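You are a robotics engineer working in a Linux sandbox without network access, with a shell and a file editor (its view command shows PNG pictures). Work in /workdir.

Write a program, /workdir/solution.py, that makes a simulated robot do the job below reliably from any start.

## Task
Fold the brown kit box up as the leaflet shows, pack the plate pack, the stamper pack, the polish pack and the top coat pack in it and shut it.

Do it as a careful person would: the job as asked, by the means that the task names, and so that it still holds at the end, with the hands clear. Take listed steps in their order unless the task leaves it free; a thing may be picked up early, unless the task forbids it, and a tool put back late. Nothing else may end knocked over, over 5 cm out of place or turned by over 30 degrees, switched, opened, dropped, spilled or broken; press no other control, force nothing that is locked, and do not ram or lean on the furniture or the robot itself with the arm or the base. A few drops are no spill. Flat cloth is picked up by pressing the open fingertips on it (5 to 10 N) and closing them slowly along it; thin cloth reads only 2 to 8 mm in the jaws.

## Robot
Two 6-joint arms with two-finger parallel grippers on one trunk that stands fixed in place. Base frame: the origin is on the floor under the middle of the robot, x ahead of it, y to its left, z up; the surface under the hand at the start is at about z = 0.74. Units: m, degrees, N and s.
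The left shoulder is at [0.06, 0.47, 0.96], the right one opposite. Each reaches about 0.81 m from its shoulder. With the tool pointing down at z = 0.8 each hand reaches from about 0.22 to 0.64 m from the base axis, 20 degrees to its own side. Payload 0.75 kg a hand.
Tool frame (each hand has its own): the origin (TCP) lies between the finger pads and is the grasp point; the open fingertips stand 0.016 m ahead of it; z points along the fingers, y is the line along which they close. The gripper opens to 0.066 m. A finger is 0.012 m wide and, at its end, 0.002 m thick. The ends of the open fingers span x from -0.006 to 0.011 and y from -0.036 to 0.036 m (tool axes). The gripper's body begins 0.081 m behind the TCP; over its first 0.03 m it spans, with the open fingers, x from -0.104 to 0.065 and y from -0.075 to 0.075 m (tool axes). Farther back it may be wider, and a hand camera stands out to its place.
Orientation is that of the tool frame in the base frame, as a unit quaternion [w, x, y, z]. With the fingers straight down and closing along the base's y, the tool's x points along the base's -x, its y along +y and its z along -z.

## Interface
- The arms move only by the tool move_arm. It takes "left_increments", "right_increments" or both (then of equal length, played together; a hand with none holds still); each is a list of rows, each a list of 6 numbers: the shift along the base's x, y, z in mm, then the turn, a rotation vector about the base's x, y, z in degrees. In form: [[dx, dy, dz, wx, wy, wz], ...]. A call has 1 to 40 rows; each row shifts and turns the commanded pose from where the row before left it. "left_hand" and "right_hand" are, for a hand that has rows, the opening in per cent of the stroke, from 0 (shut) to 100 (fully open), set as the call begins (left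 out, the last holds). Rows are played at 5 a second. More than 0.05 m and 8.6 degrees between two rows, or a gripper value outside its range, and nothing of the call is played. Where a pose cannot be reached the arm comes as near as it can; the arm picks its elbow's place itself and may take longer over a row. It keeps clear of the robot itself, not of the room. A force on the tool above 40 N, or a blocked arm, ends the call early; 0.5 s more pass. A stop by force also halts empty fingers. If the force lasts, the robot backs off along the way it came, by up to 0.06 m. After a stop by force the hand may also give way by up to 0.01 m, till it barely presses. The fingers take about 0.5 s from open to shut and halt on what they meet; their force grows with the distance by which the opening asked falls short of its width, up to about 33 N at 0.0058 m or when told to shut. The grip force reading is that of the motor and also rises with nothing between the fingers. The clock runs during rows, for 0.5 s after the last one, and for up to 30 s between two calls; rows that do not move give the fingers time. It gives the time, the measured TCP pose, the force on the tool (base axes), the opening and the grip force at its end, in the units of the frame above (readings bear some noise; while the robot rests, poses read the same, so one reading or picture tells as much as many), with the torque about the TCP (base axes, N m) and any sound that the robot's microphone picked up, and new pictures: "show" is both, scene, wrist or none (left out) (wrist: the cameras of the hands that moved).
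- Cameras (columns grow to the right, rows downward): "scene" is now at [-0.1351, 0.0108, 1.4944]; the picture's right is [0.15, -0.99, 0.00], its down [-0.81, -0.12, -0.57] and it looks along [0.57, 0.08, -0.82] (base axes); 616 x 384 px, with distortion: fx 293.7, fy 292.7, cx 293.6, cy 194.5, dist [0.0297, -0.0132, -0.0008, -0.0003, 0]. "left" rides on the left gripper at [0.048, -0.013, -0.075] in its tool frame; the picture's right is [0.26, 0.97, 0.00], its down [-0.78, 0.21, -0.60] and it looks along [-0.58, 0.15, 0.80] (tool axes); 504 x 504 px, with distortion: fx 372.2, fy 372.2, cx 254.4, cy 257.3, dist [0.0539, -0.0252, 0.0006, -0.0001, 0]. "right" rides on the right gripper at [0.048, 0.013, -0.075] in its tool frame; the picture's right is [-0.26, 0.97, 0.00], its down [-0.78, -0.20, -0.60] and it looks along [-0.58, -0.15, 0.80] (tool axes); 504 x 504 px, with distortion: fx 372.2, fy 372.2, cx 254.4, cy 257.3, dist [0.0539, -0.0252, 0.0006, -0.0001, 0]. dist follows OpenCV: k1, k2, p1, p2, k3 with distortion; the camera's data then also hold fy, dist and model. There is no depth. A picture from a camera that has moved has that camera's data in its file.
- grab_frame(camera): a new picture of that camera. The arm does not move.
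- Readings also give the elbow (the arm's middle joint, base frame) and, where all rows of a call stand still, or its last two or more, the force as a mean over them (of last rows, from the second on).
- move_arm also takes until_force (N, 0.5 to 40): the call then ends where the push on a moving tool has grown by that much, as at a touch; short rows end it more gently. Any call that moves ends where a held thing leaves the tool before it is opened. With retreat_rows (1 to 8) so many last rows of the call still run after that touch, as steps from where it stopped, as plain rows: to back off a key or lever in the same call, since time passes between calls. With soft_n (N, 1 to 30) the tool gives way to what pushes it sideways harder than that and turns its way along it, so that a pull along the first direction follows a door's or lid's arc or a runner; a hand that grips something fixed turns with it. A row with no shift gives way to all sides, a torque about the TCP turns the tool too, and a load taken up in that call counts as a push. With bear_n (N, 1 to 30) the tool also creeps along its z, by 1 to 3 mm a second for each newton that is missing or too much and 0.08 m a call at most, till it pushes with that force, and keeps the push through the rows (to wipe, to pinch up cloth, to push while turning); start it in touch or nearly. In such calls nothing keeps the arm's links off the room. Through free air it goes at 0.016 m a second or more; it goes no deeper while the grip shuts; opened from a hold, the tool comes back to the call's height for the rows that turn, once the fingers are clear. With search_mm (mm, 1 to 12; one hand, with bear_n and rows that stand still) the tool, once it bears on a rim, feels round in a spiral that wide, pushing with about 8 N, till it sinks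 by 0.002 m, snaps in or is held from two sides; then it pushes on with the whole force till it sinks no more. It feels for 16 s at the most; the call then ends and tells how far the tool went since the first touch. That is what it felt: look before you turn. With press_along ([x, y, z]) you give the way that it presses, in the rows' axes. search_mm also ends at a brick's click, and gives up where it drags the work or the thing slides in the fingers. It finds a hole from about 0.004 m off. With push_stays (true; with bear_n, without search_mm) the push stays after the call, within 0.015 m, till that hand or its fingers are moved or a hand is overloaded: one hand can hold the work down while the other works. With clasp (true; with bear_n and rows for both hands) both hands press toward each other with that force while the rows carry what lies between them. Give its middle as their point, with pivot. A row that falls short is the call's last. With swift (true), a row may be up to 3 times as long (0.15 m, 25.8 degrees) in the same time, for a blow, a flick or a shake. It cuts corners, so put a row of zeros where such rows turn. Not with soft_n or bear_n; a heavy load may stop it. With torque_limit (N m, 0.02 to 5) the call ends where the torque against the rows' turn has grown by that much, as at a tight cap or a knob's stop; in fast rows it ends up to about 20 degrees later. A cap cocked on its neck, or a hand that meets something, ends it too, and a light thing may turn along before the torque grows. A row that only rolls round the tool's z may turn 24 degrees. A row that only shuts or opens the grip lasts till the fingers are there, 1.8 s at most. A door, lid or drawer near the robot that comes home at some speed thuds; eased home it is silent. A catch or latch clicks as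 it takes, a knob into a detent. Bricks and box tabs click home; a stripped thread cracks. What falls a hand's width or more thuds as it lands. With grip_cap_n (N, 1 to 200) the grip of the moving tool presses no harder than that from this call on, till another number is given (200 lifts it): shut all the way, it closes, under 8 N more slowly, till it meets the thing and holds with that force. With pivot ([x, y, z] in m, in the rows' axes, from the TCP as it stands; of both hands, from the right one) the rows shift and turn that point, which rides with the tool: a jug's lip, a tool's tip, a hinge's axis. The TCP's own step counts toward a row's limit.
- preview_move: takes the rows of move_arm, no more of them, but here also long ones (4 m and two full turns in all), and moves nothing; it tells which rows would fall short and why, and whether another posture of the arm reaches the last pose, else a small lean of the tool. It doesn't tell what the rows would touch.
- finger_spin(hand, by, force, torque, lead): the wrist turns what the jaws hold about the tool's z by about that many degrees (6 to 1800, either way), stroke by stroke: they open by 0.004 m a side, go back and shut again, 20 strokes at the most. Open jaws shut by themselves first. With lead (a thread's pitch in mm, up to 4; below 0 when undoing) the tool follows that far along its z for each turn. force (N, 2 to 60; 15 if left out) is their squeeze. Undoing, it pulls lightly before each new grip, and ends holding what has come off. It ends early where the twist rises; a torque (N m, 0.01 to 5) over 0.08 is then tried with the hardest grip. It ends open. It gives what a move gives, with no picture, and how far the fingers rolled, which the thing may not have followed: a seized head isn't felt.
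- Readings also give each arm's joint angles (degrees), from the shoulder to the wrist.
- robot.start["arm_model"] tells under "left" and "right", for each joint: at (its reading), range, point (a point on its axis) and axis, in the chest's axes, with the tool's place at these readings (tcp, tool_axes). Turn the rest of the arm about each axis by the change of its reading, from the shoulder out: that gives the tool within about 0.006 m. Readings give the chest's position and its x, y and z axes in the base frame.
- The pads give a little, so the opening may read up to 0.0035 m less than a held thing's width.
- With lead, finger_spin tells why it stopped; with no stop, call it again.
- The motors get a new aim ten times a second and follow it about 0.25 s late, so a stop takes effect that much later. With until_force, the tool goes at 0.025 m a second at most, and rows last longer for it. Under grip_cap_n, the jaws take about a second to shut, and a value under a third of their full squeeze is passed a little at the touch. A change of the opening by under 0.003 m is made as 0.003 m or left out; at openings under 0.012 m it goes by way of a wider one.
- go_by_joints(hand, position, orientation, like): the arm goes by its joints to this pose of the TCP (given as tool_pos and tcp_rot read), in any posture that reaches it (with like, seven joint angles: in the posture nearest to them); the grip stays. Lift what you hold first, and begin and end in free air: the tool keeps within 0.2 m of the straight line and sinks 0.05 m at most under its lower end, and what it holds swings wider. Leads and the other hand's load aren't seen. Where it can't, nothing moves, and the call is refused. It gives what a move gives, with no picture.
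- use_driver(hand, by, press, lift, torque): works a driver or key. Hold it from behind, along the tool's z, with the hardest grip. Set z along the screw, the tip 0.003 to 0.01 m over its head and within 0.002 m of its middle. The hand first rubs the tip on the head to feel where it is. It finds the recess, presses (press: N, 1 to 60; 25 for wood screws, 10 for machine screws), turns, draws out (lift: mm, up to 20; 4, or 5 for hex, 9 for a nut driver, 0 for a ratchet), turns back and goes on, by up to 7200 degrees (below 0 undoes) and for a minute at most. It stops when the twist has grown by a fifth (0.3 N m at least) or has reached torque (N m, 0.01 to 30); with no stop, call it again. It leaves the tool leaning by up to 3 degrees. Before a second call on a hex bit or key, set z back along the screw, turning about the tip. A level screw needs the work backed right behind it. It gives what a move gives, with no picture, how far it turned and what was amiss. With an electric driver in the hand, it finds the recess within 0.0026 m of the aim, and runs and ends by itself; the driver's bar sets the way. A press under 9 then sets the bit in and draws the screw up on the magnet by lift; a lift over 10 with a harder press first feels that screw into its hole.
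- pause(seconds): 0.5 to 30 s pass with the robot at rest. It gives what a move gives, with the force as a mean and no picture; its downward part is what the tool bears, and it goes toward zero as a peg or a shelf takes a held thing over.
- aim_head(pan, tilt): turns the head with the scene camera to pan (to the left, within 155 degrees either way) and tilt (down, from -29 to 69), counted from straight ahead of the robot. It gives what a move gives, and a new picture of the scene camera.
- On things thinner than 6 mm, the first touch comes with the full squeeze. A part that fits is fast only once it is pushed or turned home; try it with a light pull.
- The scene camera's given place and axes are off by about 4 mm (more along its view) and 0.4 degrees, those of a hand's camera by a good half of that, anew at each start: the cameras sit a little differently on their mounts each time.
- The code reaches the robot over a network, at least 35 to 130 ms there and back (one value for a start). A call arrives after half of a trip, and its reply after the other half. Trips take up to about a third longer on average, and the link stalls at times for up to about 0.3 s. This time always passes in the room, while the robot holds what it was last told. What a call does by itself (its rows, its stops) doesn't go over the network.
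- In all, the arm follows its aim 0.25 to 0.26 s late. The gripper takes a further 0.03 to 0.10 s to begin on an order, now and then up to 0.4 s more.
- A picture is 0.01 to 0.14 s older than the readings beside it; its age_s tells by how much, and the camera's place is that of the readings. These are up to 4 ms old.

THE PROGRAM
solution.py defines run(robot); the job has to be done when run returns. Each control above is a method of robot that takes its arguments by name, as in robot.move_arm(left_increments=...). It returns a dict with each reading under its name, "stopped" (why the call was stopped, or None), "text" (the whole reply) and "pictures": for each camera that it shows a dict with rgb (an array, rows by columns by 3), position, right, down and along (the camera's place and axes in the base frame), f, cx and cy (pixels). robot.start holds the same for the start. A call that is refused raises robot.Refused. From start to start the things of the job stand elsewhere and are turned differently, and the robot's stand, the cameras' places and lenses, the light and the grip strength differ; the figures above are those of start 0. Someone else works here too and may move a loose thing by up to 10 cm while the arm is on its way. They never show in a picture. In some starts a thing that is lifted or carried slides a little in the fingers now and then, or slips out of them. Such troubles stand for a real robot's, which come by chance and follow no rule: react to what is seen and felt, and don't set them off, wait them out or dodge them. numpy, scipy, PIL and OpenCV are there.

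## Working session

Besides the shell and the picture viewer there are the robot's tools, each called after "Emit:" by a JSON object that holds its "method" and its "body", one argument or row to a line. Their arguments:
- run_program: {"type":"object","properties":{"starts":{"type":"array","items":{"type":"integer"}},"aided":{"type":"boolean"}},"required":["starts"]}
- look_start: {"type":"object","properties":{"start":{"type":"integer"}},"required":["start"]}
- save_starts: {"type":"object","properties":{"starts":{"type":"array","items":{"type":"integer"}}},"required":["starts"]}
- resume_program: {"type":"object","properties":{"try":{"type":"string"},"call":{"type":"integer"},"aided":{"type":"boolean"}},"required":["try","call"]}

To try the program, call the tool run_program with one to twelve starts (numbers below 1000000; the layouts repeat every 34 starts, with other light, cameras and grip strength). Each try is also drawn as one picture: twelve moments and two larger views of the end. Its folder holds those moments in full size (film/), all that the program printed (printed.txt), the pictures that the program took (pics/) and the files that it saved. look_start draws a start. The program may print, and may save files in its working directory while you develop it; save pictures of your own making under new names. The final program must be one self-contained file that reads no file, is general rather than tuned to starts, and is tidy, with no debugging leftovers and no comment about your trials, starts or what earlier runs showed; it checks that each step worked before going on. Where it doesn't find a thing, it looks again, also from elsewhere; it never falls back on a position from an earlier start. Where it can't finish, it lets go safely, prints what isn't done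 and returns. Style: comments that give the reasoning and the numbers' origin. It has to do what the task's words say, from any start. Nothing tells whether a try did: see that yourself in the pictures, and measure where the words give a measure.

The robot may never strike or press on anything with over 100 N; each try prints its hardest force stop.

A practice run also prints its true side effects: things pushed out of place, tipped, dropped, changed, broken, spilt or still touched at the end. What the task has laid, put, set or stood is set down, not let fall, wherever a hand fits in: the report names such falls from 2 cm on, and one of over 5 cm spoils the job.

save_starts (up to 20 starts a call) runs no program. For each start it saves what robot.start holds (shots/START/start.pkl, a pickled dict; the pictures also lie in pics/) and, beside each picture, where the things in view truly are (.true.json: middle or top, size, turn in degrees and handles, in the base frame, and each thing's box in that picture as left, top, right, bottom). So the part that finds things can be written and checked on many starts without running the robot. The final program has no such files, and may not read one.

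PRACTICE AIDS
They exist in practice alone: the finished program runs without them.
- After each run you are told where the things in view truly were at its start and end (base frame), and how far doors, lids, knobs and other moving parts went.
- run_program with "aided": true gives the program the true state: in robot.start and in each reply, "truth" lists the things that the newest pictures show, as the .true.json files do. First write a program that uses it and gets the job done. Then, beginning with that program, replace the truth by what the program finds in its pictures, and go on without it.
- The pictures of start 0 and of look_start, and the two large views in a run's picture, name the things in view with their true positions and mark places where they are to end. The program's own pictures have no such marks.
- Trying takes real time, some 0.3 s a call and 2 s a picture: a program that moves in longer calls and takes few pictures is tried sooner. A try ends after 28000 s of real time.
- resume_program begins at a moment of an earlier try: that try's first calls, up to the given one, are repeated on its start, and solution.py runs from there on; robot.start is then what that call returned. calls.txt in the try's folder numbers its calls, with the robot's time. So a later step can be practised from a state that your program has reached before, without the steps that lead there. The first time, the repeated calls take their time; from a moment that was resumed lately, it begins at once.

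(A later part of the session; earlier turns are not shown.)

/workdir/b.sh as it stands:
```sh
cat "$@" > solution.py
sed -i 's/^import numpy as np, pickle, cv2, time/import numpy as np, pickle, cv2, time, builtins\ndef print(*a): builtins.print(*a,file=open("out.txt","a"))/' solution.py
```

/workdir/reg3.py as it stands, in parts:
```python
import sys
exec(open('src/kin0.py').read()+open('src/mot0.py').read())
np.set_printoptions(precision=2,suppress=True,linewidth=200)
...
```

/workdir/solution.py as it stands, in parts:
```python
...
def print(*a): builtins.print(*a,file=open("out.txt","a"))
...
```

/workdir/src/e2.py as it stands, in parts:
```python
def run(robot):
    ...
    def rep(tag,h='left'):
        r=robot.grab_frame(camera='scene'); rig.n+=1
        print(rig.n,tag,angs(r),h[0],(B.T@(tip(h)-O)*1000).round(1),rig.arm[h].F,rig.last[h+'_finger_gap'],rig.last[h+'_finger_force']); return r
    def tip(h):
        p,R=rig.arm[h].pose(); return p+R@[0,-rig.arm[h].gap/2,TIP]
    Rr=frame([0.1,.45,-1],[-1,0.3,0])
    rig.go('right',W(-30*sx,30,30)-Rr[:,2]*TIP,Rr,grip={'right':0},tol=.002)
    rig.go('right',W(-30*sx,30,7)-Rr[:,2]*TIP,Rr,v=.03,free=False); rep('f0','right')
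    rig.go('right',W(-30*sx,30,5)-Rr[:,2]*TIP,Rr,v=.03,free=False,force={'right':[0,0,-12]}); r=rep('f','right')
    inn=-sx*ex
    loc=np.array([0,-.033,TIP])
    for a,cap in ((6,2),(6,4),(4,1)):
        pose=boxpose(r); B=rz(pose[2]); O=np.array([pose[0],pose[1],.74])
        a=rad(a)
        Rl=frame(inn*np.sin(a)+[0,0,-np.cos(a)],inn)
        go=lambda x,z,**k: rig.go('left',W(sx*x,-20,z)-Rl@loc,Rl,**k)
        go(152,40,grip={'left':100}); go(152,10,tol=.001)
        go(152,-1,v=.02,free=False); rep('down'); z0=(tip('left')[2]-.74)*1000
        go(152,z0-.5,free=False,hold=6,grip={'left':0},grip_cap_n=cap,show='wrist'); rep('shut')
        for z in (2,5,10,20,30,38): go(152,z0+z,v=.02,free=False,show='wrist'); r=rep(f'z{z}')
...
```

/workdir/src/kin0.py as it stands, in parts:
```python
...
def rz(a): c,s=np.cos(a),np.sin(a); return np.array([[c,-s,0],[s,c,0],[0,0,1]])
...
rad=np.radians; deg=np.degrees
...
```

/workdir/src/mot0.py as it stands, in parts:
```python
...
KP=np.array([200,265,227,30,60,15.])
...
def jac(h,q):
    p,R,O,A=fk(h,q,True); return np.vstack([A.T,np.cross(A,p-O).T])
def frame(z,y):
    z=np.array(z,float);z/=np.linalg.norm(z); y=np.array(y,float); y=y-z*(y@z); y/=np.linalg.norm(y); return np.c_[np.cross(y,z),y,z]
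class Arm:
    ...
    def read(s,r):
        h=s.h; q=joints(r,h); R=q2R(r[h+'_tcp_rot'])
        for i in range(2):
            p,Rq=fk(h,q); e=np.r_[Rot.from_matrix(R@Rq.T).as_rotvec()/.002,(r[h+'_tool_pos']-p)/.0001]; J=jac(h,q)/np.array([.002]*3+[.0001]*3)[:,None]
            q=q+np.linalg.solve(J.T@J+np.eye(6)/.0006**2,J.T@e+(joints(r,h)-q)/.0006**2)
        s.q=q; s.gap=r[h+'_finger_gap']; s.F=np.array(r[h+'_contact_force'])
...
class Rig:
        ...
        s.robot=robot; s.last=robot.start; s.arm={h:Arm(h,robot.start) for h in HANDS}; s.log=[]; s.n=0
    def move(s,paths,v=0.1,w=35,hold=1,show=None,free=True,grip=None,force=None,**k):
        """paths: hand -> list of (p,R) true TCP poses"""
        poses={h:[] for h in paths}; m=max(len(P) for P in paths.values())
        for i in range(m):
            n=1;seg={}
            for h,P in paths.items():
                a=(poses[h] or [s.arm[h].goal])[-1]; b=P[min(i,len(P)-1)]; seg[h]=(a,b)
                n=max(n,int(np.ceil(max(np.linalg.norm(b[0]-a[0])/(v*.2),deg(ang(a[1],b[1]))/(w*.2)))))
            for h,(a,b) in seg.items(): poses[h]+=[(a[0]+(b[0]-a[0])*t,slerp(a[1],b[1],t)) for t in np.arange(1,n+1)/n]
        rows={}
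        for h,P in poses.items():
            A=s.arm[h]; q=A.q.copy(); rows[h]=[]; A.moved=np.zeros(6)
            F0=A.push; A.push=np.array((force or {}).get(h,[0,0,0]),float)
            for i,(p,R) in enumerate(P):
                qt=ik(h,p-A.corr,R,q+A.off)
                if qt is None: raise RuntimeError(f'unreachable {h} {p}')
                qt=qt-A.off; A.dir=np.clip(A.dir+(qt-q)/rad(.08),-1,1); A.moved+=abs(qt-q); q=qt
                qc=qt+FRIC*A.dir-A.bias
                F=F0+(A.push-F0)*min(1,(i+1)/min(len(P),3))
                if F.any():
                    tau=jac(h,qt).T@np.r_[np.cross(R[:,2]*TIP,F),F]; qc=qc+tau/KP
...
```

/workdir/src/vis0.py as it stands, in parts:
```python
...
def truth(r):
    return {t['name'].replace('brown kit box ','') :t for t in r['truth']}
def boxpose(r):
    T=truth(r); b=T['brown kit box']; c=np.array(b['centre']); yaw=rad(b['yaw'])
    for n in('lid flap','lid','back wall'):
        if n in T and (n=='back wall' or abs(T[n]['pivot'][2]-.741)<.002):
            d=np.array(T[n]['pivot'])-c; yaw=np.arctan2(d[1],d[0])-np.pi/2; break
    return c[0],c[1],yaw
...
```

```bash
cd /workdir; tail -n +7 $(ls -d runs/* | tail -1)/out.txt
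```

```text
15 f0  | [0.405, -0.005, 0.741] 168.0 t0 r [-29.7  30.4   7.3] [-8.5 -6.6  3.3] 0.0 25.7
17 f  | [0.405, -0.005, 0.741] 168.0 t0 r [-30.   29.8   6.5] [ 1.9  1.7 16.8] 0.0 25.7
24 down  | [0.405, -0.005, 0.741] 168.0 t0 l [151.2 -17.9   2.6] [-3.6  7.8  4.4] 0.066 0.1
26 shut  | [0.406, -0.005, 0.741] 168.0 t0 l [146.5 -17.    3.8] [-4.2  4.6  1.8] 0.0455 1.4
28 z2  | [0.407, -0.005, 0.741] 168.0 t0 l [134.2 -19.8  10. ] [ 2.2 -6.1 -5.8] 0.0343 0.1
30 z5  | [0.407, -0.005, 0.741] 168.0 t0 l [127.  -20.7  11. ] [ 4.4 -7.  -4.4] 0.0192 0.2
32 z10  | [0.407, -0.005, 0.741] 168.0 t0 l [117.8 -20.3  17.9] [ 1.4 -1.1 -6.2] 0.0 15.2
34 z20  | [0.407, -0.005, 0.741] 168.0 t0 l [118.7 -20.7  27.3] [ 0.3 -0.9 -5.6] 0.0 15.0
36 z30  | [0.407, -0.005, 0.741] 168.0 t0 l [119.5 -21.6  35.7] [ 0.9 -0.2 -6.1] 0.0 14.9
38 z38  | [0.407, -0.005, 0.741] 168.0 t0 l [119.7 -22.   44.5] [-0.8  0.5 -5.5] 0.0 15.1
44 down  | [0.407, -0.005, 0.741] 168.0 t0 l [151.9 -20.7   2.6] [-7.8 16.  11.5] 0.066 0.1
46 shut  | [0.407, -0.005, 0.741] 168.0 t0 l [148.  -18.5   2.7] [-1.8  0.9  7.6] 0.0431 2.3
48 z2  | [0.408, -0.005, 0.741] 168.0 t0 l [146.6 -18.5   2.9] [-7.7  6.4 -3. ] 0.0353 2.4
50 z5 rs=1 | [0.408, -0.006, 0.741] 168.0 t0 l [146.4 -18.7   3.2] [-2.3 -3.5 -6.3] 0.0352 2.7
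52 z10  | [0.409, -0.006, 0.741] 168.0 t0 l [132.3 -21.1  13.4] [-2.6  2.2 -4.5] 0.0232 0.0
54 z20  | [0.409, -0.006, 0.741] 168.0 t0 l [120.8 -21.3  23.7] [-1.9  1.8 -5.5] 0.0 3.3
56 z30  | [0.409, -0.006, 0.741] 168.0 t0 l [120.5 -20.3  33.8] [-1.2  0.  -5.2] 0.0 3.1
58 z38  | [0.409, -0.006, 0.741] 168.0 t0 l [120.1 -21.5  40.8] [-1.7  1.5 -5.1] 0.0 3.3
65 down  | [0.409, -0.006, 0.741] 168.0 t0 l [152.1 -19.9   2.6] [-4.9  8.8 11.4] 0.066 0.0
67 shut  | [0.409, -0.006, 0.741] 168.0 t0 l [151.5 -19.7   2.7] [-7.8 13.1  5.2] 0.0633 0.3
69 z2  | [0.409, -0.006, 0.741] 168.0 t0 l [148.2 -19.3   2.5] [ 3.  -8.1 -5.6] 0.0545 1.0
71 z5 rs=1 | [0.409, -0.006, 0.741] 168.0 t0 l [148.3 -21.3   4.7] [ 2.8 -9.1 -5. ] 0.0506 0.9
73 z10 rs=1 | [0.409, -0.006, 0.741] 168.0 t0 l [138.1 -22.6  10.8] [-0.9 -0.5 -4.9] 0.0344 0.1
75 z20 rs=1 | [0.409, -0.006, 0.741] 168.0 t0 l [120.2 -19.4  24.7] [ 0.7 -2.3 -5.2] 0.0048 0.0
77 z30 rs=1 | [0.409, -0.006, 0.741] 168.0 t0 l [118.9 -22.1  31.6] [-0.2 -0.6 -5.6] 0.0 13.7
79 z38 rs=1 | [0.409, -0.006, 0.741] 168.0 t0 l [119.7 -21.4  39.7] [ 0.1  2.  -7.2] 0.0 13.8
81 open rs=1 | [0.409, -0.006, 0.741] 168.0 t0 l [151.3 -20.9  38.8] [  7.3 -12.1  -3.6] 0.0658 0.2
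84 x115 rs=1 | [0.409, -0.006, 0.741] 168.0 t0 l [115.  -20.5  25. ] [-8.6 11.5  1.9] 0.0658 0.1
86 back rs=1 | [0.409, -0.006, 0.741] 168.0 t0 l [152.2 -18.2  24. ] [  7.1 -11.8  -5. ] 0.0658 0.1
89 x105 rs=1 | [0.409, -0.006, 0.741] 168.0 t0 l [105.6 -19.8  27.2] [-6.3  9.5  2.5] 0.0658 0.0
91 back rs=1 | [0.409, -0.006, 0.741] 168.0 t0 l [151.5 -21.2  22.8] [  7.9 -12.3  -5. ] 0.0658 0.0
94 x95 rs=1 | [0.409, -0.006, 0.741] 168.0 t0 l [ 95.5 -19.9  27.8] [-9.6 12.5  2.8] 0.0658 0.0
96 back rs=1 | [0.409, -0.006, 0.741] 168.0 t0 l [151.9 -20.4  22.7] [  8.4 -12.8  -5. ] 0.0658 0.0
99 x85 rs=1 | [0.409, -0.006, 0.741] 168.0 t0 l [ 86.4 -20.   27.5] [-10.3  13.2   2.4] 0.0658 0.0
101 back rs=1 | [0.409, -0.006, 0.741] 168.0 t0 l [150.1 -20.   23. ] [  7.7 -12.3  -4.3] 0.0658 0.0
104 x75 rs=1 | [0.409, -0.006, 0.741] 168.0 t0 l [ 75.7 -19.6  25.9] [-10.3  13.3   1.9] 0.0658 0.1
106 back rs=1 | [0.409, -0.006, 0.741] 168.0 t0 l [149.9 -19.5  24.5] [  8.1 -12.6  -5.2] 0.0658 0.1
109 x65 rs=1 | [0.409, -0.006, 0.741] 168.0 t0 l [ 67.  -20.1  26.7] [-11.5  14.5   3.3] 0.0658 0.2
111 back rs=1 | [0.409, -0.006, 0.741] 168.0 t0 l [151.  -18.5  23.9] [  7.  -12.2  -4.6] 0.0658 0.1
114 x55 rs=1 | [0.409, -0.006, 0.741] 168.0 t0 l [ 56.3 -19.4  28.9] [-11.7  14.9   1.6] 0.0658 0.0
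116 back rs=1 | [0.409, -0.006, 0.741] 168.0 t0 l [152.4 -20.9  22.4] [  7.5 -11.3  -4.3] 0.0658 0.0
```

```bash
cd /workdir; sed -i 's/^KP=.*/KP=np.array([150,265,227,12,37,10.])/' src/mot0.py
python3 - <<'EOF'
s=open('src/mot0.py').read()
s=s.replace("def move(s,paths,v=0.1,w=35,hold=1,show=None,free=True,grip=None,force=None,**k):","def move(s,paths,v=0.1,w=35,hold=1,show=None,free=True,grip=None,force=None,**k):")
s=s.replace("F0=A.push; A.push=np.array((force or {}).get(h,[0,0,0]),float)","F0=A.push; A.push=np.array((force or {}).get(h,[0,0,0]),float)")
open('src/mot0.py','w').write(s)
s=open('src/e2.py').read()
s=s[:s.index("    for a,cap in")]
s=s.replace("rig.last[h+'_finger_gap'],rig.last[h+'_finger_force'])","deg(rig.arm[h].q-rig.arm[h].qt).round(1),round(deg(np.arcsin(-sx*ex@rig.arm[h].pose()[1][:,2])),1))")
s+='''
    name='right side' if sx>0 else 'left side'
    for a,F in ((12,3),(8,2),(12,5),(18,3)):
        pose=boxpose(r); B=rz(pose[2]); O=np.array([pose[0],pose[1],.74])
        RR=lambda a: frame(inn*np.sin(rad(a))+[0,0,-np.cos(rad(a))],inn)
        P=lambda x,z,a: (W(sx*x,-20,z)-RR(a)@loc,RR(a))
        go=lambda x,z,a,**k: rig.go('left',*P(x,z,a),**k)
        go(152,40,a,grip={'left':100}); go(152,10,a,tol=.001)
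        go(152,0,a,v=.02,free=False); rep('down'); z0=(tip('left')[2]-.74)*1000
        go(145,z0,a,v=.02,free=False,force={'left':inn*(F+2)+[0,0,-1]}); rep('in'); x0=abs((B.T@(tip('left')-O))[0])*1000
        for th in (0,4,10,20,35,50):
            go(x0-52*(1-np.cos(rad(th))),z0+52*np.sin(rad(th)),a+th*.3,v=.02,free=False,force={'left':inn*F},show='wrist'); r=rep(f'th{th}')
            if th>=10 and truth(r)[name]['now']<4: break
        if truth(r)[name]['now']>15: break
    a=20
    go(155,35,a); r=rep('open')
    if truth(r)[name]['now']>15:
      for x in (115,105,95,85,75,65,55):
        go(152,25,a); go(x,25,a,v=.03,free=False); r=rep(f'x{x}'); go(152,25,a); rep('back')
'''
open('src/e2.py','w').write(s)
EOF
sh b.sh src/kin0.py src/mot0.py src/vis0.py src/e2.py
```

```text
(no output)
```

Emit:
{"method": "run_program", "body": {
  "starts": [8],
  "aided": true
}}

```text
start 8: the program ran to its end; ended at 113 s after 104 calls; force stops 0; side effects: kit box is still touched; picture: runs/008_start8/film.png
truly, at the start (base frame, m): brown kit box middle [0.405, -0.005, 0.741], turned 168.0 degrees; plate pack middle [0.509, -0.352, 0.75], turned -180.0 degrees; brown kit box inside top [0.405, -0.006, 0.742], turned 168.0 degrees; stamper pack middle [0.364, -0.327, 0.755], turned 160.0 degrees; polish pack middle [0.44, 0.286, 0.753], turned 135.0 degrees; top coat pack middle [0.375, 0.421, 0.753], turned -165.0 degrees; brown kit box right front ear middle [0.315, 0.138, 0.741], turned to -0.0 degrees (shut 90.0, open 0.0); brown kit box wall top middle [0.435, 0.141, 0.741], turned to -0.0 degrees (shut 90.0, open 0.0); brown kit box front wall middle [0.43, 0.114, 0.741], turned to -0.0 degrees (shut 90.0, open 0.0); brown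 kit box inner wall middle [0.441, 0.169, 0.741], turned to -0.0 degrees (shut 90.0, open 0.0); brown kit box right back ear middle [0.267, -0.099, 0.741], turned to 0.0 degrees (shut 90.0, open 0.0); brown kit box right side middle [0.291, 0.019, 0.741], turned to -0.0 degrees (shut 90.0, open 0.0); brown kit box right lid wing middle [0.251, -0.22, 0.741], turned to 0.0 degrees (shut 90.0, open 0.0); brown kit box back wall middle [0.381, -0.123, 0.741], turned to 0.0 degrees (shut 90.0, open 0.0); brown kit box lid middle [0.358, -0.238, 0.741], turned to -0.0 degrees (shut 90.0, open 0.0); brown kit box left front ear middle [0.544, 0.091, 0.741], turned to 0.0 degrees (shut 90.0, open 0.0)
truly, at the end (base frame, m): brown kit box middle [0.417, -0.01, 0.741], turned 165.0 degrees; plate pack middle [0.507, -0.357, 0.75], turned -175.0 degrees; brown kit box inside top [0.417, -0.011, 0.742], turned 165.0 degrees; stamper pack middle [0.36, -0.33, 0.755], turned 157.0 degrees; top coat pack middle [0.375, 0.421, 0.753], turned -165.0 degrees; brown kit box right side middle [0.306, 0.019, 0.751], turned to 21.8 degrees (shut 90.0, open 0.0); brown kit box back wall middle [0.387, -0.127, 0.741], turned to 0.0 degrees (shut 90.0, open 0.0); brown kit box left side middle [0.531, -0.04, 0.741], turned to 0.0 degrees (shut 90.0, open 0.0); brown kit box right front ear middle [0.336, 0.136, 0.751], turned to 0.0 degrees (shut 90.0, open 0.0); brown kit box left back ear middle [0.5, -0.156, 0.741], turned to 0.1 degrees (shut 90.0, open 0.0); brown kit box right back ear middle [0.276, -0.098, 0.751], turned to 0.0 degrees (shut 90.0, open 0.0); brown kit box front wall middle [0.447, 0.107, 0.741], turned to 0.0 degrees (shut 90.0, open 0.0); brown kit box left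 front ear middle [0.561, 0.078, 0.741], turned to 0.0 degrees (shut 90.0, open 0.0); brown kit box wall top middle [0.455, 0.134, 0.741], turned to -0.0 degrees (shut 90.0, open 0.0); brown kit box lid middle [0.357, -0.24, 0.741], turned to -0.0 degrees (shut 90.0, open 0.0); brown kit box inner wall middle [0.462, 0.161, 0.741], turned to -0.0 degrees (shut 90.0, open 0.0)
truly, parts that move: brown kit box right front ear turns from 90 (shut) to 0 (open) degrees: -0 at the start, -0 to -0 on the way, 0 at the end; brown kit box wall top turns from 90 (shut) to 0 (open) degrees: -0 at the start, -0 to -0 on the way, -0 at the end; brown kit box front wall turns from 90 (shut) to 0 (open) degrees: -0 at the start, -0 to -0 on the way, 0 at the end; brown kit box inner wall turns from 90 (shut) to 0 (open) degrees: -0 at the start, -0 to -0 on the way, -0 at the end; brown kit box right back ear turns from 90 (shut) to 0 (open) degrees: 0 at the start, 0 to 0 on the way, 0 at the end; brown kit box right side turns from 90 (shut) to 0 (open) degrees: -0 at the start, -0 to 59.4 on the way, 21.8 at the end; brown kit box right lid wing turns from 90 (shut) to 0 (open) degrees: 0 at the start, 0 to 0 on the way, 0 at the end; brown kit box back wall turns from 90 (shut) to 0 (open) degrees: 0 at the start, 0 to 0 on the way, 0 at the end
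```

```bash
cd /workdir; tail -n +7 $(ls -d runs/* | tail -1)/out.txt
```

```text
15 f0  | [0.405, -0.005, 0.741] 168.0 t0 r [-30.3  28.   10.3] [-9.3 -8.   4.1] [ 0.  -0.1 -0.4  0.   0.4 -0.1] 0.4
17 f  | [0.405, -0.005, 0.741] 168.0 t0 r [-29.5  28.6   7.1] [ 4.2  4.9 13.6] [ 0.2 -0.1 -0.4 -0.6  0.5 -0.5] 0.4
24 down  | [0.405, -0.005, 0.741] 168.0 t0 l [151.2 -19.    3. ] [0.2 0.6 3.9] [-0.  -0.5  0.2  0.  -0.3 -0.2] 12.3
26 in  | [0.408, -0.006, 0.741] 168.0 t0 l [144.7 -20.5   3.3] [-11.6  12.1   3. ] [ 0.5 -0.3  0.5 -1.9 -0.6 -0.2] 13.3
28 th0  | [0.409, -0.006, 0.741] 168.0 t0 l [144.8 -20.2   3.7] [-8.4 10.4  0.9] [ 0.5 -0.3  0.4 -1.6 -0.5 -0.1] 13.1
30 th4  | [0.409, -0.006, 0.741] 168.0 t0 l [139.3 -21.6   8.1] [  6.1 -12.   -5.6] [-0.1 -0.4  0.5 -1.9 -1.   0.1] 14.7
32 th10  | [0.409, -0.006, 0.741] 168.0 t0 l [135.3 -23.2  13.9] [  6.2 -12.7  -5. ] [-0.5 -0.2  0.2 -2.  -0.7  0.2] 16.5
38 down  | [0.409, -0.006, 0.741] 168.0 t0 l [151.6 -19.7   2.8] [-4.1  9.7  8.4] [-0.  -0.3 -0.  -0.   0.3  0.2] 8.1
40 in  | [0.411, -0.007, 0.741] 167.0 t0 l [146.4 -19.8   2.8] [-10.5   9.1   4.5] [ 0.7 -0.1  0.1 -1.4 -0.  -0.1] 8.8
42 th0  | [0.411, -0.007, 0.741] 167.0 t0 l [146.4 -20.1   2.5] [-4.2  2.7  1.3] [ 0.4  0.1 -0.1 -1.   0.2  0.2] 8.5
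44 th4  | [0.411, -0.007, 0.741] 167.0 t0 l [146.4 -20.2   2.5] [  5.1 -11.   -7.3] [ 0.3  0.6 -0.3 -0.9  0.  -0. ] 9.5
46 th10 rs=1 | [0.411, -0.007, 0.741] 167.0 t0 l [141.9 -21.5  10.8] [  5.  -11.7  -5.6] [-0.1  0.2 -0.2 -0.9 -0.1 -0.1] 11.6
53 down rs=1 | [0.411, -0.007, 0.741] 167.0 t0 l [151.5 -19.9   3. ] [ 0.9 -0.3  7.7] [-0.1 -0.4  0.1  0.1  0.2  0.3] 12.0
55 in rs=2 | [0.416, -0.009, 0.741] 166.0 t0 l [142.6 -21.2   3.3] [-15.2  15.8   3.6] [ 0.7  0.   0.1 -3.1 -0.1  0.3] 13.9
57 th0 rs=2 | [0.416, -0.01, 0.741] 166.0 t0 l [142.4 -21.4   3.4] [-13.5  14.7   3. ] [ 0.7 -0.1  0.3 -2.3 -0.  -0. ] 13.4
59 th4 rs=2 | [0.417, -0.01, 0.741] 166.0 t0 l [141.5 -21.7   3.4] [  2.  -11.8  -6.7] [ 0.5  0.5 -0.1 -2.  -0.1 -0.2] 14.3
61 th10 rs=9 | [0.417, -0.01, 0.741] 166.0 t0 l [141.  -21.7   8.9] [  1.9 -11.5  -6.9] [ 0.5  0.5 -0.1 -2.1  0.1  0.1] 16.0
63 th20 rs=19 | [0.417, -0.01, 0.741] 165.0 t0 l [139.1 -21.8  17.8] [  2.2 -11.5  -7.1] [ 0.5  0.5  0.  -2.2  0.2  0.2] 19.0
65 th35 rs=42 | [0.417, -0.01, 0.741] 165.0 t0 l [128.3 -20.7  33.2] [  3.1 -10.7  -5.8] [ 0.2  0.2 -0.2 -2.4 -0.1  0.2] 24.1
67 th50 rs=59 | [0.417, -0.01, 0.741] 165.0 t0 l [116.5 -21.3  43.4] [  4.6 -12.7  -6.3] [-0.1  0.4 -0.3 -2.7 -0.1  0.6] 28.7
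69 open rs=27 | [0.417, -0.01, 0.741] 165.0 t0 l [154.1 -21.7  35.1] [  4.6 -10.4  -5.2] [-0.2  0.1 -0.2  0.1  0.6  0.2] 19.9
72 x115 rs=44 | [0.417, -0.01, 0.741] 165.0 t0 l [121.5 -17.   23.5] [-9.1 11.5  3.2] [ 0.7  0.2 -0.   0.4  0.5 -0. ] 19.5
74 back rs=27 | [0.417, -0.01, 0.741] 165.0 t0 l [153.1 -19.6  22.1] [  5.9 -11.6  -5.2] [ 0.1  0.5 -0.2  0.1  0.1  0.2] 19.8
77 x105 rs=54 | [0.417, -0.01, 0.741] 165.0 t0 l [112.2 -18.5  25.3] [-9.5 12.1  2.1] [ 0.8 -0.5  0.9 -0.1 -0.1  0. ] 19.8
79 back rs=27 | [0.417, -0.01, 0.741] 165.0 t0 l [152.9 -21.7  24.7] [  5.7 -12.   -5.4] [-0.  -0.2  0.4 -0.  -0.1 -0. ] 19.9
82 x95 rs=23 | [0.417, -0.01, 0.741] 165.0 t0 l [ 93.8 -19.9  25.5] [-7.5 10.9  2.8] [-0.1  0.  -0.1 -0.1 -0.  -0.2] 20.2
84 back rs=23 | [0.417, -0.01, 0.741] 165.0 t0 l [150.  -19.   24.8] [  5.6 -12.   -4.5] [-0.   0.3 -0.6 -0.2  0.3 -0.1] 20.2
87 x85 rs=23 | [0.417, -0.01, 0.741] 165.0 t0 l [ 86.1 -19.7  26.2] [-7.9 10.9  1.6] [-0.1 -0.3  0.4  0.6 -0.3 -0.5] 19.8
89 back rs=22 | [0.417, -0.01, 0.741] 165.0 t0 l [152.1 -21.5  24. ] [  6.3 -12.4  -4.1] [-0.2 -0.1  0.5  0.2 -0.6 -0. ] 19.9
92 x75 rs=22 | [0.417, -0.01, 0.741] 165.0 t0 l [ 76.1 -19.2  26.3] [-8.7 12.6  2.5] [ 0.1 -0.3  0.3 -0.  -0.1  0.1] 20.1
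94 back rs=22 | [0.417, -0.01, 0.741] 165.0 t0 l [151.3 -18.7  25.5] [  5.2 -11.1  -4.1] [-0.   0.  -0.2  0.1 -0.1 -0.1] 20.1
97 x65 rs=22 | [0.417, -0.01, 0.741] 165.0 t0 l [ 66.8 -20.1  25. ] [-7.5 11.3  3.2] [ 0.2 -0.2  0.4 -0.2 -0.1  0.1] 20.1
99 back rs=22 | [0.417, -0.01, 0.741] 165.0 t0 l [151.5 -20.7  24.9] [  6.1 -10.9  -4.7] [-0.1 -0.   0.1 -0.1 -0.1  0.2] 20.1
102 x55 rs=22 | [0.417, -0.01, 0.741] 165.0 t0 l [ 63.  -16.9  24. ] [-14.7  18.2   3.5] [ 0.8 -0.1  0.4  0.2  0.5  0.4] 19.4
104 back rs=22 | [0.417, -0.01, 0.741] 165.0 t0 l [151.  -19.5  25.3] [  5.1 -11.8  -4.7] [-0.   0.1 -0.2 -0.1  0.  -0.1] 20.1
```

```bash
cd /workdir
python3 - <<'EOF'
s=open('src/e2.py').read()
s=s[:s.index("    name='right side'")].replace("[0,0,-12]","[0,0,-25]")
s+='''
    name='right side' if sx>0 else 'left side'
    A=rig.arm['left']
    def Fest(F):
        J=jac('left',A.qt); R=A.goal[1]; u=J.T@np.r_[np.cross(R@loc,inn),inn]/KP
        i=[3,4]; return round(F-(A.q-A.qt)[i]@u[i]/(u[i]@u[i]),1)
    for a,F,v in ((10,3,.02),(10,5,.02),(6,4,.02),(15,4,.02),(20,4,.02),(10,4,.06),(10,2,.02),(10,7,.02),(25,4,.02),(6,6,.06),(15,6,.06),(10,4,.008)):
        pose=boxpose(r); B=rz(pose[2]); O=np.array([pose[0],pose[1],.74])
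        RR=lambda a: frame(inn*np.sin(rad(a))+[0,0,-np.cos(rad(a))],inn)
        P=lambda x,z,a: (W(sx*x,10,z)-RR(a)@loc,RR(a))
        go=lambda x,z,a,**k: rig.go('left',*P(x,z,a),**k)
        T=lambda: (B.T@(tip('left')-O)*1000)[[0,2]].round(1)
        go(152,30,a,grip={'left':100}); go(152,10,a,tol=.001)
        go(152,-1,a,v=.02,free=False); z0=T()[1]; o=f'a{a} F{F} v{v} z0={z0}'
        go(146,z0-.5,a,v=.02,free=False,force={'left':inn*(F+1.5)+[0,0,-1.5]}); x0=abs(T()[0]); o+=f' in {T()} {Fest(F+1.5)}'
        r=go(x0,z0,a,v=.02,free=False,force={'left':inn*F+[0,0,-1]},show='scene'); o+=f' set {T()} {Fest(F)} {truth(r)[name]["now"]}'
        for z in (6,14):
            r=go(x0-z*z/104,z0+z,a+z*.3,v=v,free=False,force={'left':inn*F},show='scene'); o+=f' | {T()} {Fest(F)} {truth(r)[name]["now"]}'
        r=go(156,z0+10,a,show='scene'); o+=f' rest {truth(r)[name]["now"]}'
        if truth(r)[name]["now"]>.1:
            go(156,30,a); go(135,30,a); go(135,0,a,v=.04,free=False); r=go(135,20,a,show='scene'); o+=f' flat {truth(r)[name]["now"]}'
        print(o,truth(r)['brown kit box']['centre'][:2])
'''
open('src/e2.py','w').write(s)
EOF
sh b.sh src/kin0.py src/mot0.py src/vis0.py src/e2.py
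```

```text
(no output)
```

Emit:
{"method": "run_program", "body": {
  "starts": [8],
  "aided": true
}}

```text
start 8: the program crashed; ended at 27 s after 15 calls; force stops 0; side effects: none; picture: runs/009_start8/film.png
truly, at the start (base frame, m): brown kit box middle [0.405, -0.005, 0.741], turned 168.0 degrees; plate pack middle [0.509, -0.352, 0.75], turned -180.0 degrees; brown kit box inside top [0.405, -0.006, 0.742], turned 168.0 degrees; stamper pack middle [0.364, -0.327, 0.755], turned 160.0 degrees; polish pack middle [0.44, 0.286, 0.753], turned 135.0 degrees; top coat pack middle [0.375, 0.421, 0.753], turned -165.0 degrees; brown kit box right front ear middle [0.315, 0.138, 0.741], turned to -0.0 degrees (shut 90.0, open 0.0); brown kit box wall top middle [0.435, 0.141, 0.741], turned to -0.0 degrees (shut 90.0, open 0.0); brown kit box front wall middle [0.43, 0.114, 0.741], turned to -0.0 degrees (shut 90.0, open 0.0); brown kit box inner wall middle [0.441, 0.169, 0.741], turned to -0.0 degrees (shut 90.0, open 0.0); brown kit box right back ear middle [0.267, -0.099, 0.741], turned to 0.0 degrees (shut 90.0, open 0.0); brown kit box right side middle [0.291, 0.019, 0.741], turned to -0.0 degrees (shut 90.0, open 0.0); brown kit box right lid wing middle [0.251, -0.22, 0.741], turned to 0.0 degrees (shut 90.0, open 0.0); brown kit box back wall middle [0.381, -0.123, 0.741], turned to 0.0 degrees (shut 90.0, open 0.0); brown kit box lid middle [0.358, -0.238, 0.741], turned to -0.0 degrees (shut 90.0, open 0.0); brown kit box left front ear middle [0.544, 0.091, 0.741], turned to 0.0 degrees (shut 90.0, open 0.0)
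truly, at the end (base frame, m): brown kit box middle [0.405, -0.005, 0.741], turned 168.0 degrees; plate pack middle [0.509, -0.352, 0.75], turned -180.0 degrees; brown kit box inside top [0.405, -0.006, 0.742], turned 168.0 degrees; stamper pack middle [0.364, -0.327, 0.755], turned 160.0 degrees; polish pack middle [0.44, 0.286, 0.753], turned 135.0 degrees; top coat pack middle [0.375, 0.421, 0.753], turned -165.0 degrees; brown kit box back wall middle [0.381, -0.123, 0.741], turned to 0.0 degrees (shut 90.0, open 0.0); brown kit box left side middle [0.52, -0.028, 0.741], turned to 0.0 degrees (shut 90.0, open 0.0); brown kit box left back ear middle [0.496, -0.146, 0.741], turned to 0.0 degrees (shut 90.0, open 0.0); brown kit box right side middle [0.291, 0.019, 0.741], turned to -0.0 degrees (shut 90.0, open 0.0); brown kit box front wall middle [0.43, 0.114, 0.741], turned to -0.0 degrees (shut 90.0, open 0.0); brown kit box right back ear middle [0.267, -0.099, 0.741], turned to 0.0 degrees (shut 90.0, open 0.0); brown kit box left front ear middle [0.544, 0.091, 0.741], turned to 0.0 degrees (shut 90.0, open 0.0); brown kit box wall top middle [0.435, 0.141, 0.741], turned to -0.0 degrees (shut 90.0, open 0.0); brown kit box lid middle [0.358, -0.238, 0.741], turned to -0.0 degrees (shut 90.0, open 0.0); brown kit box right front ear middle [0.315, 0.138, 0.741], turned to -0.0 degrees (shut 90.0, open 0.0)
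truly, parts that move: brown kit box right front ear turns from 90 (shut) to 0 (open) degrees: -0 at the start, -0 to -0 on the way, -0 at the end; brown kit box wall top turns from 90 (shut) to 0 (open) degrees: -0 at the start, -0 to -0 on the way, -0 at the end; brown kit box front wall turns from 90 (shut) to 0 (open) degrees: -0 at the start, -0 to -0 on the way, -0 at the end; brown kit box inner wall turns from 90 (shut) to 0 (open) degrees: -0 at the start, -0 to -0 on the way, -0 at the end; brown kit box right back ear turns from 90 (shut) to 0 (open) degrees: 0 at the start, 0 to 0 on the way, 0 at the end; brown kit box right side turns from 90 (shut) to 0 (open) degrees: -0 at the start, -0 to -0 on the way, -0 at the end; brown kit box right lid wing turns from 90 (shut) to 0 (open) degrees: 0 at the start, 0 to 0 on the way, 0 at the end; brown kit box back wall turns from 90 (shut) to 0 (open) degrees: 0 at the start, 0 to 0 on the way, 0 at the end
Traceback (most recent call last):
  File "solution.py", line 192, in run
    rig.go('right',W(-30*sx,30,5)-Rr[:,2]*TIP,Rr,v=.03,free=False,force={'right':[0,0,-25]}); r=rep('f','right')
    ~~~~~~^^^^^^^^^^^^^^^^^^^^^^^^^^^^^^^^^^^^^^^^^^^^^^^^^^^^^^^^^^^^^^^^^^^^^^^^^^^^^^^^^^
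  File "solution.py", line 101, in go
    r=s.move({h:[(np.array(p,float),R)]},**k)
  File "solution.py", line 87, in move
    r=s.robot.move_arm(**{h+'_increments':x[i:i+40] for h,x in rows.items()},**kk); s.n+=1
Refused: row 1 steps farther than a row can; nothing moved
```

```bash
cd /workdir; tail -n +7 $(ls -d runs/* | tail -1)/out.txt
```

```text
14 f0  | [0.405, -0.005, 0.741] 168.0 t0 r [-31.1  27.8   9.9] [-7.1 -7.8  3.9] [ 0.  -0.1 -0.4 -0.   0.1 -0.1] 0.6
```

```bash
cd /workdir && cat b.sh && cat src/kin0.py src/mot0.py
```

```text
cat "$@" > solution.py
sed -i 's/^import numpy as np, pickle, cv2, time/import numpy as np, pickle, cv2, time, builtins\ndef print(*a): builtins.print(*a,file=open("out.txt","a"))/' solution.py
import numpy as np, pickle, cv2, time
from scipy.spatial.transform import Rotation as Rot
HANDS=('left','right')
SIDE={'left':1.0,'right':-1.0}
def rx(a): c,s=np.cos(a),np.sin(a); return np.array([[1,0,0],[0,c,-s],[0,s,c]])
def ry(a): c,s=np.cos(a),np.sin(a); return np.array([[c,0,s],[0,1,0],[-s,0,c]])
def rz(a): c,s=np.cos(a),np.sin(a); return np.array([[c,-s,0],[s,c,0],[0,0,1]])
def q2R(q): return Rot.from_quat([q[1],q[2],q[3],q[0]]).as_matrix()
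DOWN=np.diag([-1.,1,-1])
rad=np.radians; deg=np.degrees
UP=np.array([0.05955,0,0.3]); L1=np.linalg.norm(UP); A1=np.arctan2(UP[0],UP[2]); L2=0.3; L3=0.1998
TOOL=ry(np.pi/2)   # link axes (x along) -> tool axes
def fk(h,q,full=False):
    s=-SIDE[h]; o=np.array([0.06,0.47*SIDE[h],0.96])
    R1=rz(s*q[0]); R2=R1@ry(q[1]); e=o+R2@UP; R3=R2@ry(q[2]-np.pi/2); w=e+R3[:,0]*L2
    R4=R3@rx(s*q[3]); R5=R4@ry(q[4]); R6=R5@rx(s*q[5]); p=w+R6[:,0]*L3
    if full: return p,R6@TOOL,np.array([o,o,e,w,w,w]),np.array([[0,0,s],R1[:,1],R1[:,1],s*R3[:,0],R4[:,1],s*R5[:,0]])
    return p,R6@TOOL
LO=rad([-175,-104,2,-175,-105,-175]);HI=rad([175,70,178,175,126,175])
def ik(h,p,R,near=None):
    s=-SIDE[h]; o=np.array([0.06,0.47*SIDE[h],0.96]); d=p-R[:,2]*L3-o
    q1=s*np.arctan2(d[1],d[0]); r=np.hypot(d[0],d[1]); D=np.hypot(r,d[2])
    if D>L1+L2-1e-4: return None
    el=np.arctan2(r,d[2]); q2=el-np.arccos((L1*L1+D*D-L2*L2)/(2*L1*D))-A1
    q3=np.pi-np.arccos((L1*L1+L2*L2-D*D)/(2*L1*L2))+A1
    M=(rz(s*q1)@ry(q2+q3-np.pi/2)).T@R@TOOL.T
    q5=np.arccos(np.clip(M[0,0],-1,1)); q4=np.arctan2(M[1,0],-M[2,0]); q6=np.arctan2(M[0,1],M[0,2])
    w=lambda a:(a+np.pi)%(2*np.pi)-np.pi
    c=[np.array([q1,q2,q3,s*q4,q5,s*q6]),np.array([q1,q2,q3,w(s*q4+np.pi),-q5,w(s*q6+np.pi)])]
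    if near is None: return c[0]
    return min(c,key=lambda q:np.abs(q-near).sum())
def joints(r,h): return rad(np.delete(r[h+'_joint angles'],2))
FRIC=rad([.25,.6,.5,.17,.15,.35]); SAG=rad([0,1.4,.3,0,0,0])
TIP=0.016
KP=np.array([150,265,227,12,37,10.])
def slerp(Ra,Rb,t): return Rot.from_rotvec(Rot.from_matrix(Rb@Ra.T).as_rotvec()*t).as_matrix()@Ra
def ang(Ra,Rb): return Rot.from_matrix(Rb@Ra.T).magnitude()
def jac(h,q):
    p,R,O,A=fk(h,q,True); return np.vstack([A.T,np.cross(A,p-O).T])
def frame(z,y):
    z=np.array(z,float);z/=np.linalg.norm(z); y=np.array(y,float); y=y-z*(y@z); y/=np.linalg.norm(y); return np.c_[np.cross(y,z),y,z]
class Arm:
    def __init__(s,h,r):
        s.h=h; s.off=np.zeros(6); s.q=joints(r,h); s.read(r); s.cmd=(np.array(r[h+'_tool_pos'])+[0,0,.01],DOWN); s.bias=SAG.copy(); s.dir=np.zeros(6); s.goal=None; s.corr=np.zeros(3); s.push=np.zeros(3)
        s.goal=s.pose()
    def read(s,r):
        h=s.h; q=joints(r,h); R=q2R(r[h+'_tcp_rot'])
        for i in range(2):
            p,Rq=fk(h,q); e=np.r_[Rot.from_matrix(R@Rq.T).as_rotvec()/.002,(r[h+'_tool_pos']-p)/.0001]; J=jac(h,q)/np.array([.002]*3+[.0001]*3)[:,None]
            q=q+np.linalg.solve(J.T@J+np.eye(6)/.0006**2,J.T@e+(joints(r,h)-q)/.0006**2)
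        s.q=q; s.gap=r[h+'_finger_gap']; s.F=np.array(r[h+'_contact_force'])
    def pose(s):
        p,R=fk(s.h,s.q+s.off); return p+s.corr,R
class Rig:
    def __init__(s,robot):
        s.robot=robot; s.last=robot.start; s.arm={h:Arm(h,robot.start) for h in HANDS}; s.log=[]; s.n=0
    def move(s,paths,v=0.1,w=35,hold=1,show=None,free=True,grip=None,force=None,**k):
        """paths: hand -> list of (p,R) true TCP poses"""
        poses={h:[] for h in paths}; m=max(len(P) for P in paths.values())
        for i in range(m):
            n=1;seg={}
            for h,P in paths.items():
                a=(poses[h] or [s.arm[h].goal])[-1]; b=P[min(i,len(P)-1)]; seg[h]=(a,b)
                n=max(n,int(np.ceil(max(np.linalg.norm(b[0]-a[0])/(v*.2),deg(ang(a[1],b[1]))/(w*.2)))))
            for h,(a,b) in seg.items(): poses[h]+=[(a[0]+(b[0]-a[0])*t,slerp(a[1],b[1],t)) for t in np.arange(1,n+1)/n]
        rows={}
        for h,P in poses.items():
            A=s.arm[h]; q=A.q.copy(); rows[h]=[]; A.moved=np.zeros(6)
            F0=A.push; A.push=np.array((force or {}).get(h,[0,0,0]),float)
            for i,(p,R) in enumerate(P):
                qt=ik(h,p-A.corr,R,q+A.off)
                if qt is None: raise RuntimeError(f'unreachable {h} {p}')
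                qt=qt-A.off; A.dir=np.clip(A.dir+(qt-q)/rad(.08),-1,1); A.moved+=abs(qt-q); q=qt
                qc=qt+FRIC*A.dir-A.bias
                F=F0+(A.push-F0)*min(1,(i+1)/min(len(P),3))
                if F.any():
                    tau=jac(h,qt).T@np.r_[np.cross(R[:,2]*TIP,F),F]; qc=qc+tau/KP
                c=fk(h,qc)
                rows[h].append(list((c[0]-A.cmd[0])*1000)+list(Rot.from_matrix(c[1]@A.cmd[1].T).as_rotvec(degrees=True))); A.cmd=c
            rows[h]+=[[0]*6]*hold; A.goal=P[-1]; A.qt=qt
        N=len(rows[h])
        for i in range(0,N,40):
            kk=dict(k)
            if show and i+40>=N: kk['show']=show
            for h,g in (grip or {}).items(): kk[h+'_hand']=g
            r=s.robot.move_arm(**{h+'_increments':x[i:i+40] for h,x in rows.items()},**kk); s.n+=1
            s.take(r)
            if r['stopped']: print('STOP',s.n,r['stopped']); break
        for h in paths:
            A=s.arm[h]
            if free and not r['stopped']: A.bias=A.bias+np.where(A.moved>rad(.4),.6,0)*(A.q-A.qt)
        return r
    def take(s,r):
        s.last=r
        for A in s.arm.values(): A.read(r)
        t=r['text'].split('\n')
        for l in t:
            if 'sound' in l or 'hear' in l: print('   ',l)
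    def go(s,h,p,R,tol=None,**k):
        r=s.move({h:[(np.array(p,float),R)]},**k)
        k.pop('grip',None)
        for i in range(3):
            if tol is None or np.linalg.norm(s.arm[h].pose()[0]-p)<tol: break
            r=s.move({h:[(np.array(p,float),R)]},**k)
        return r
```

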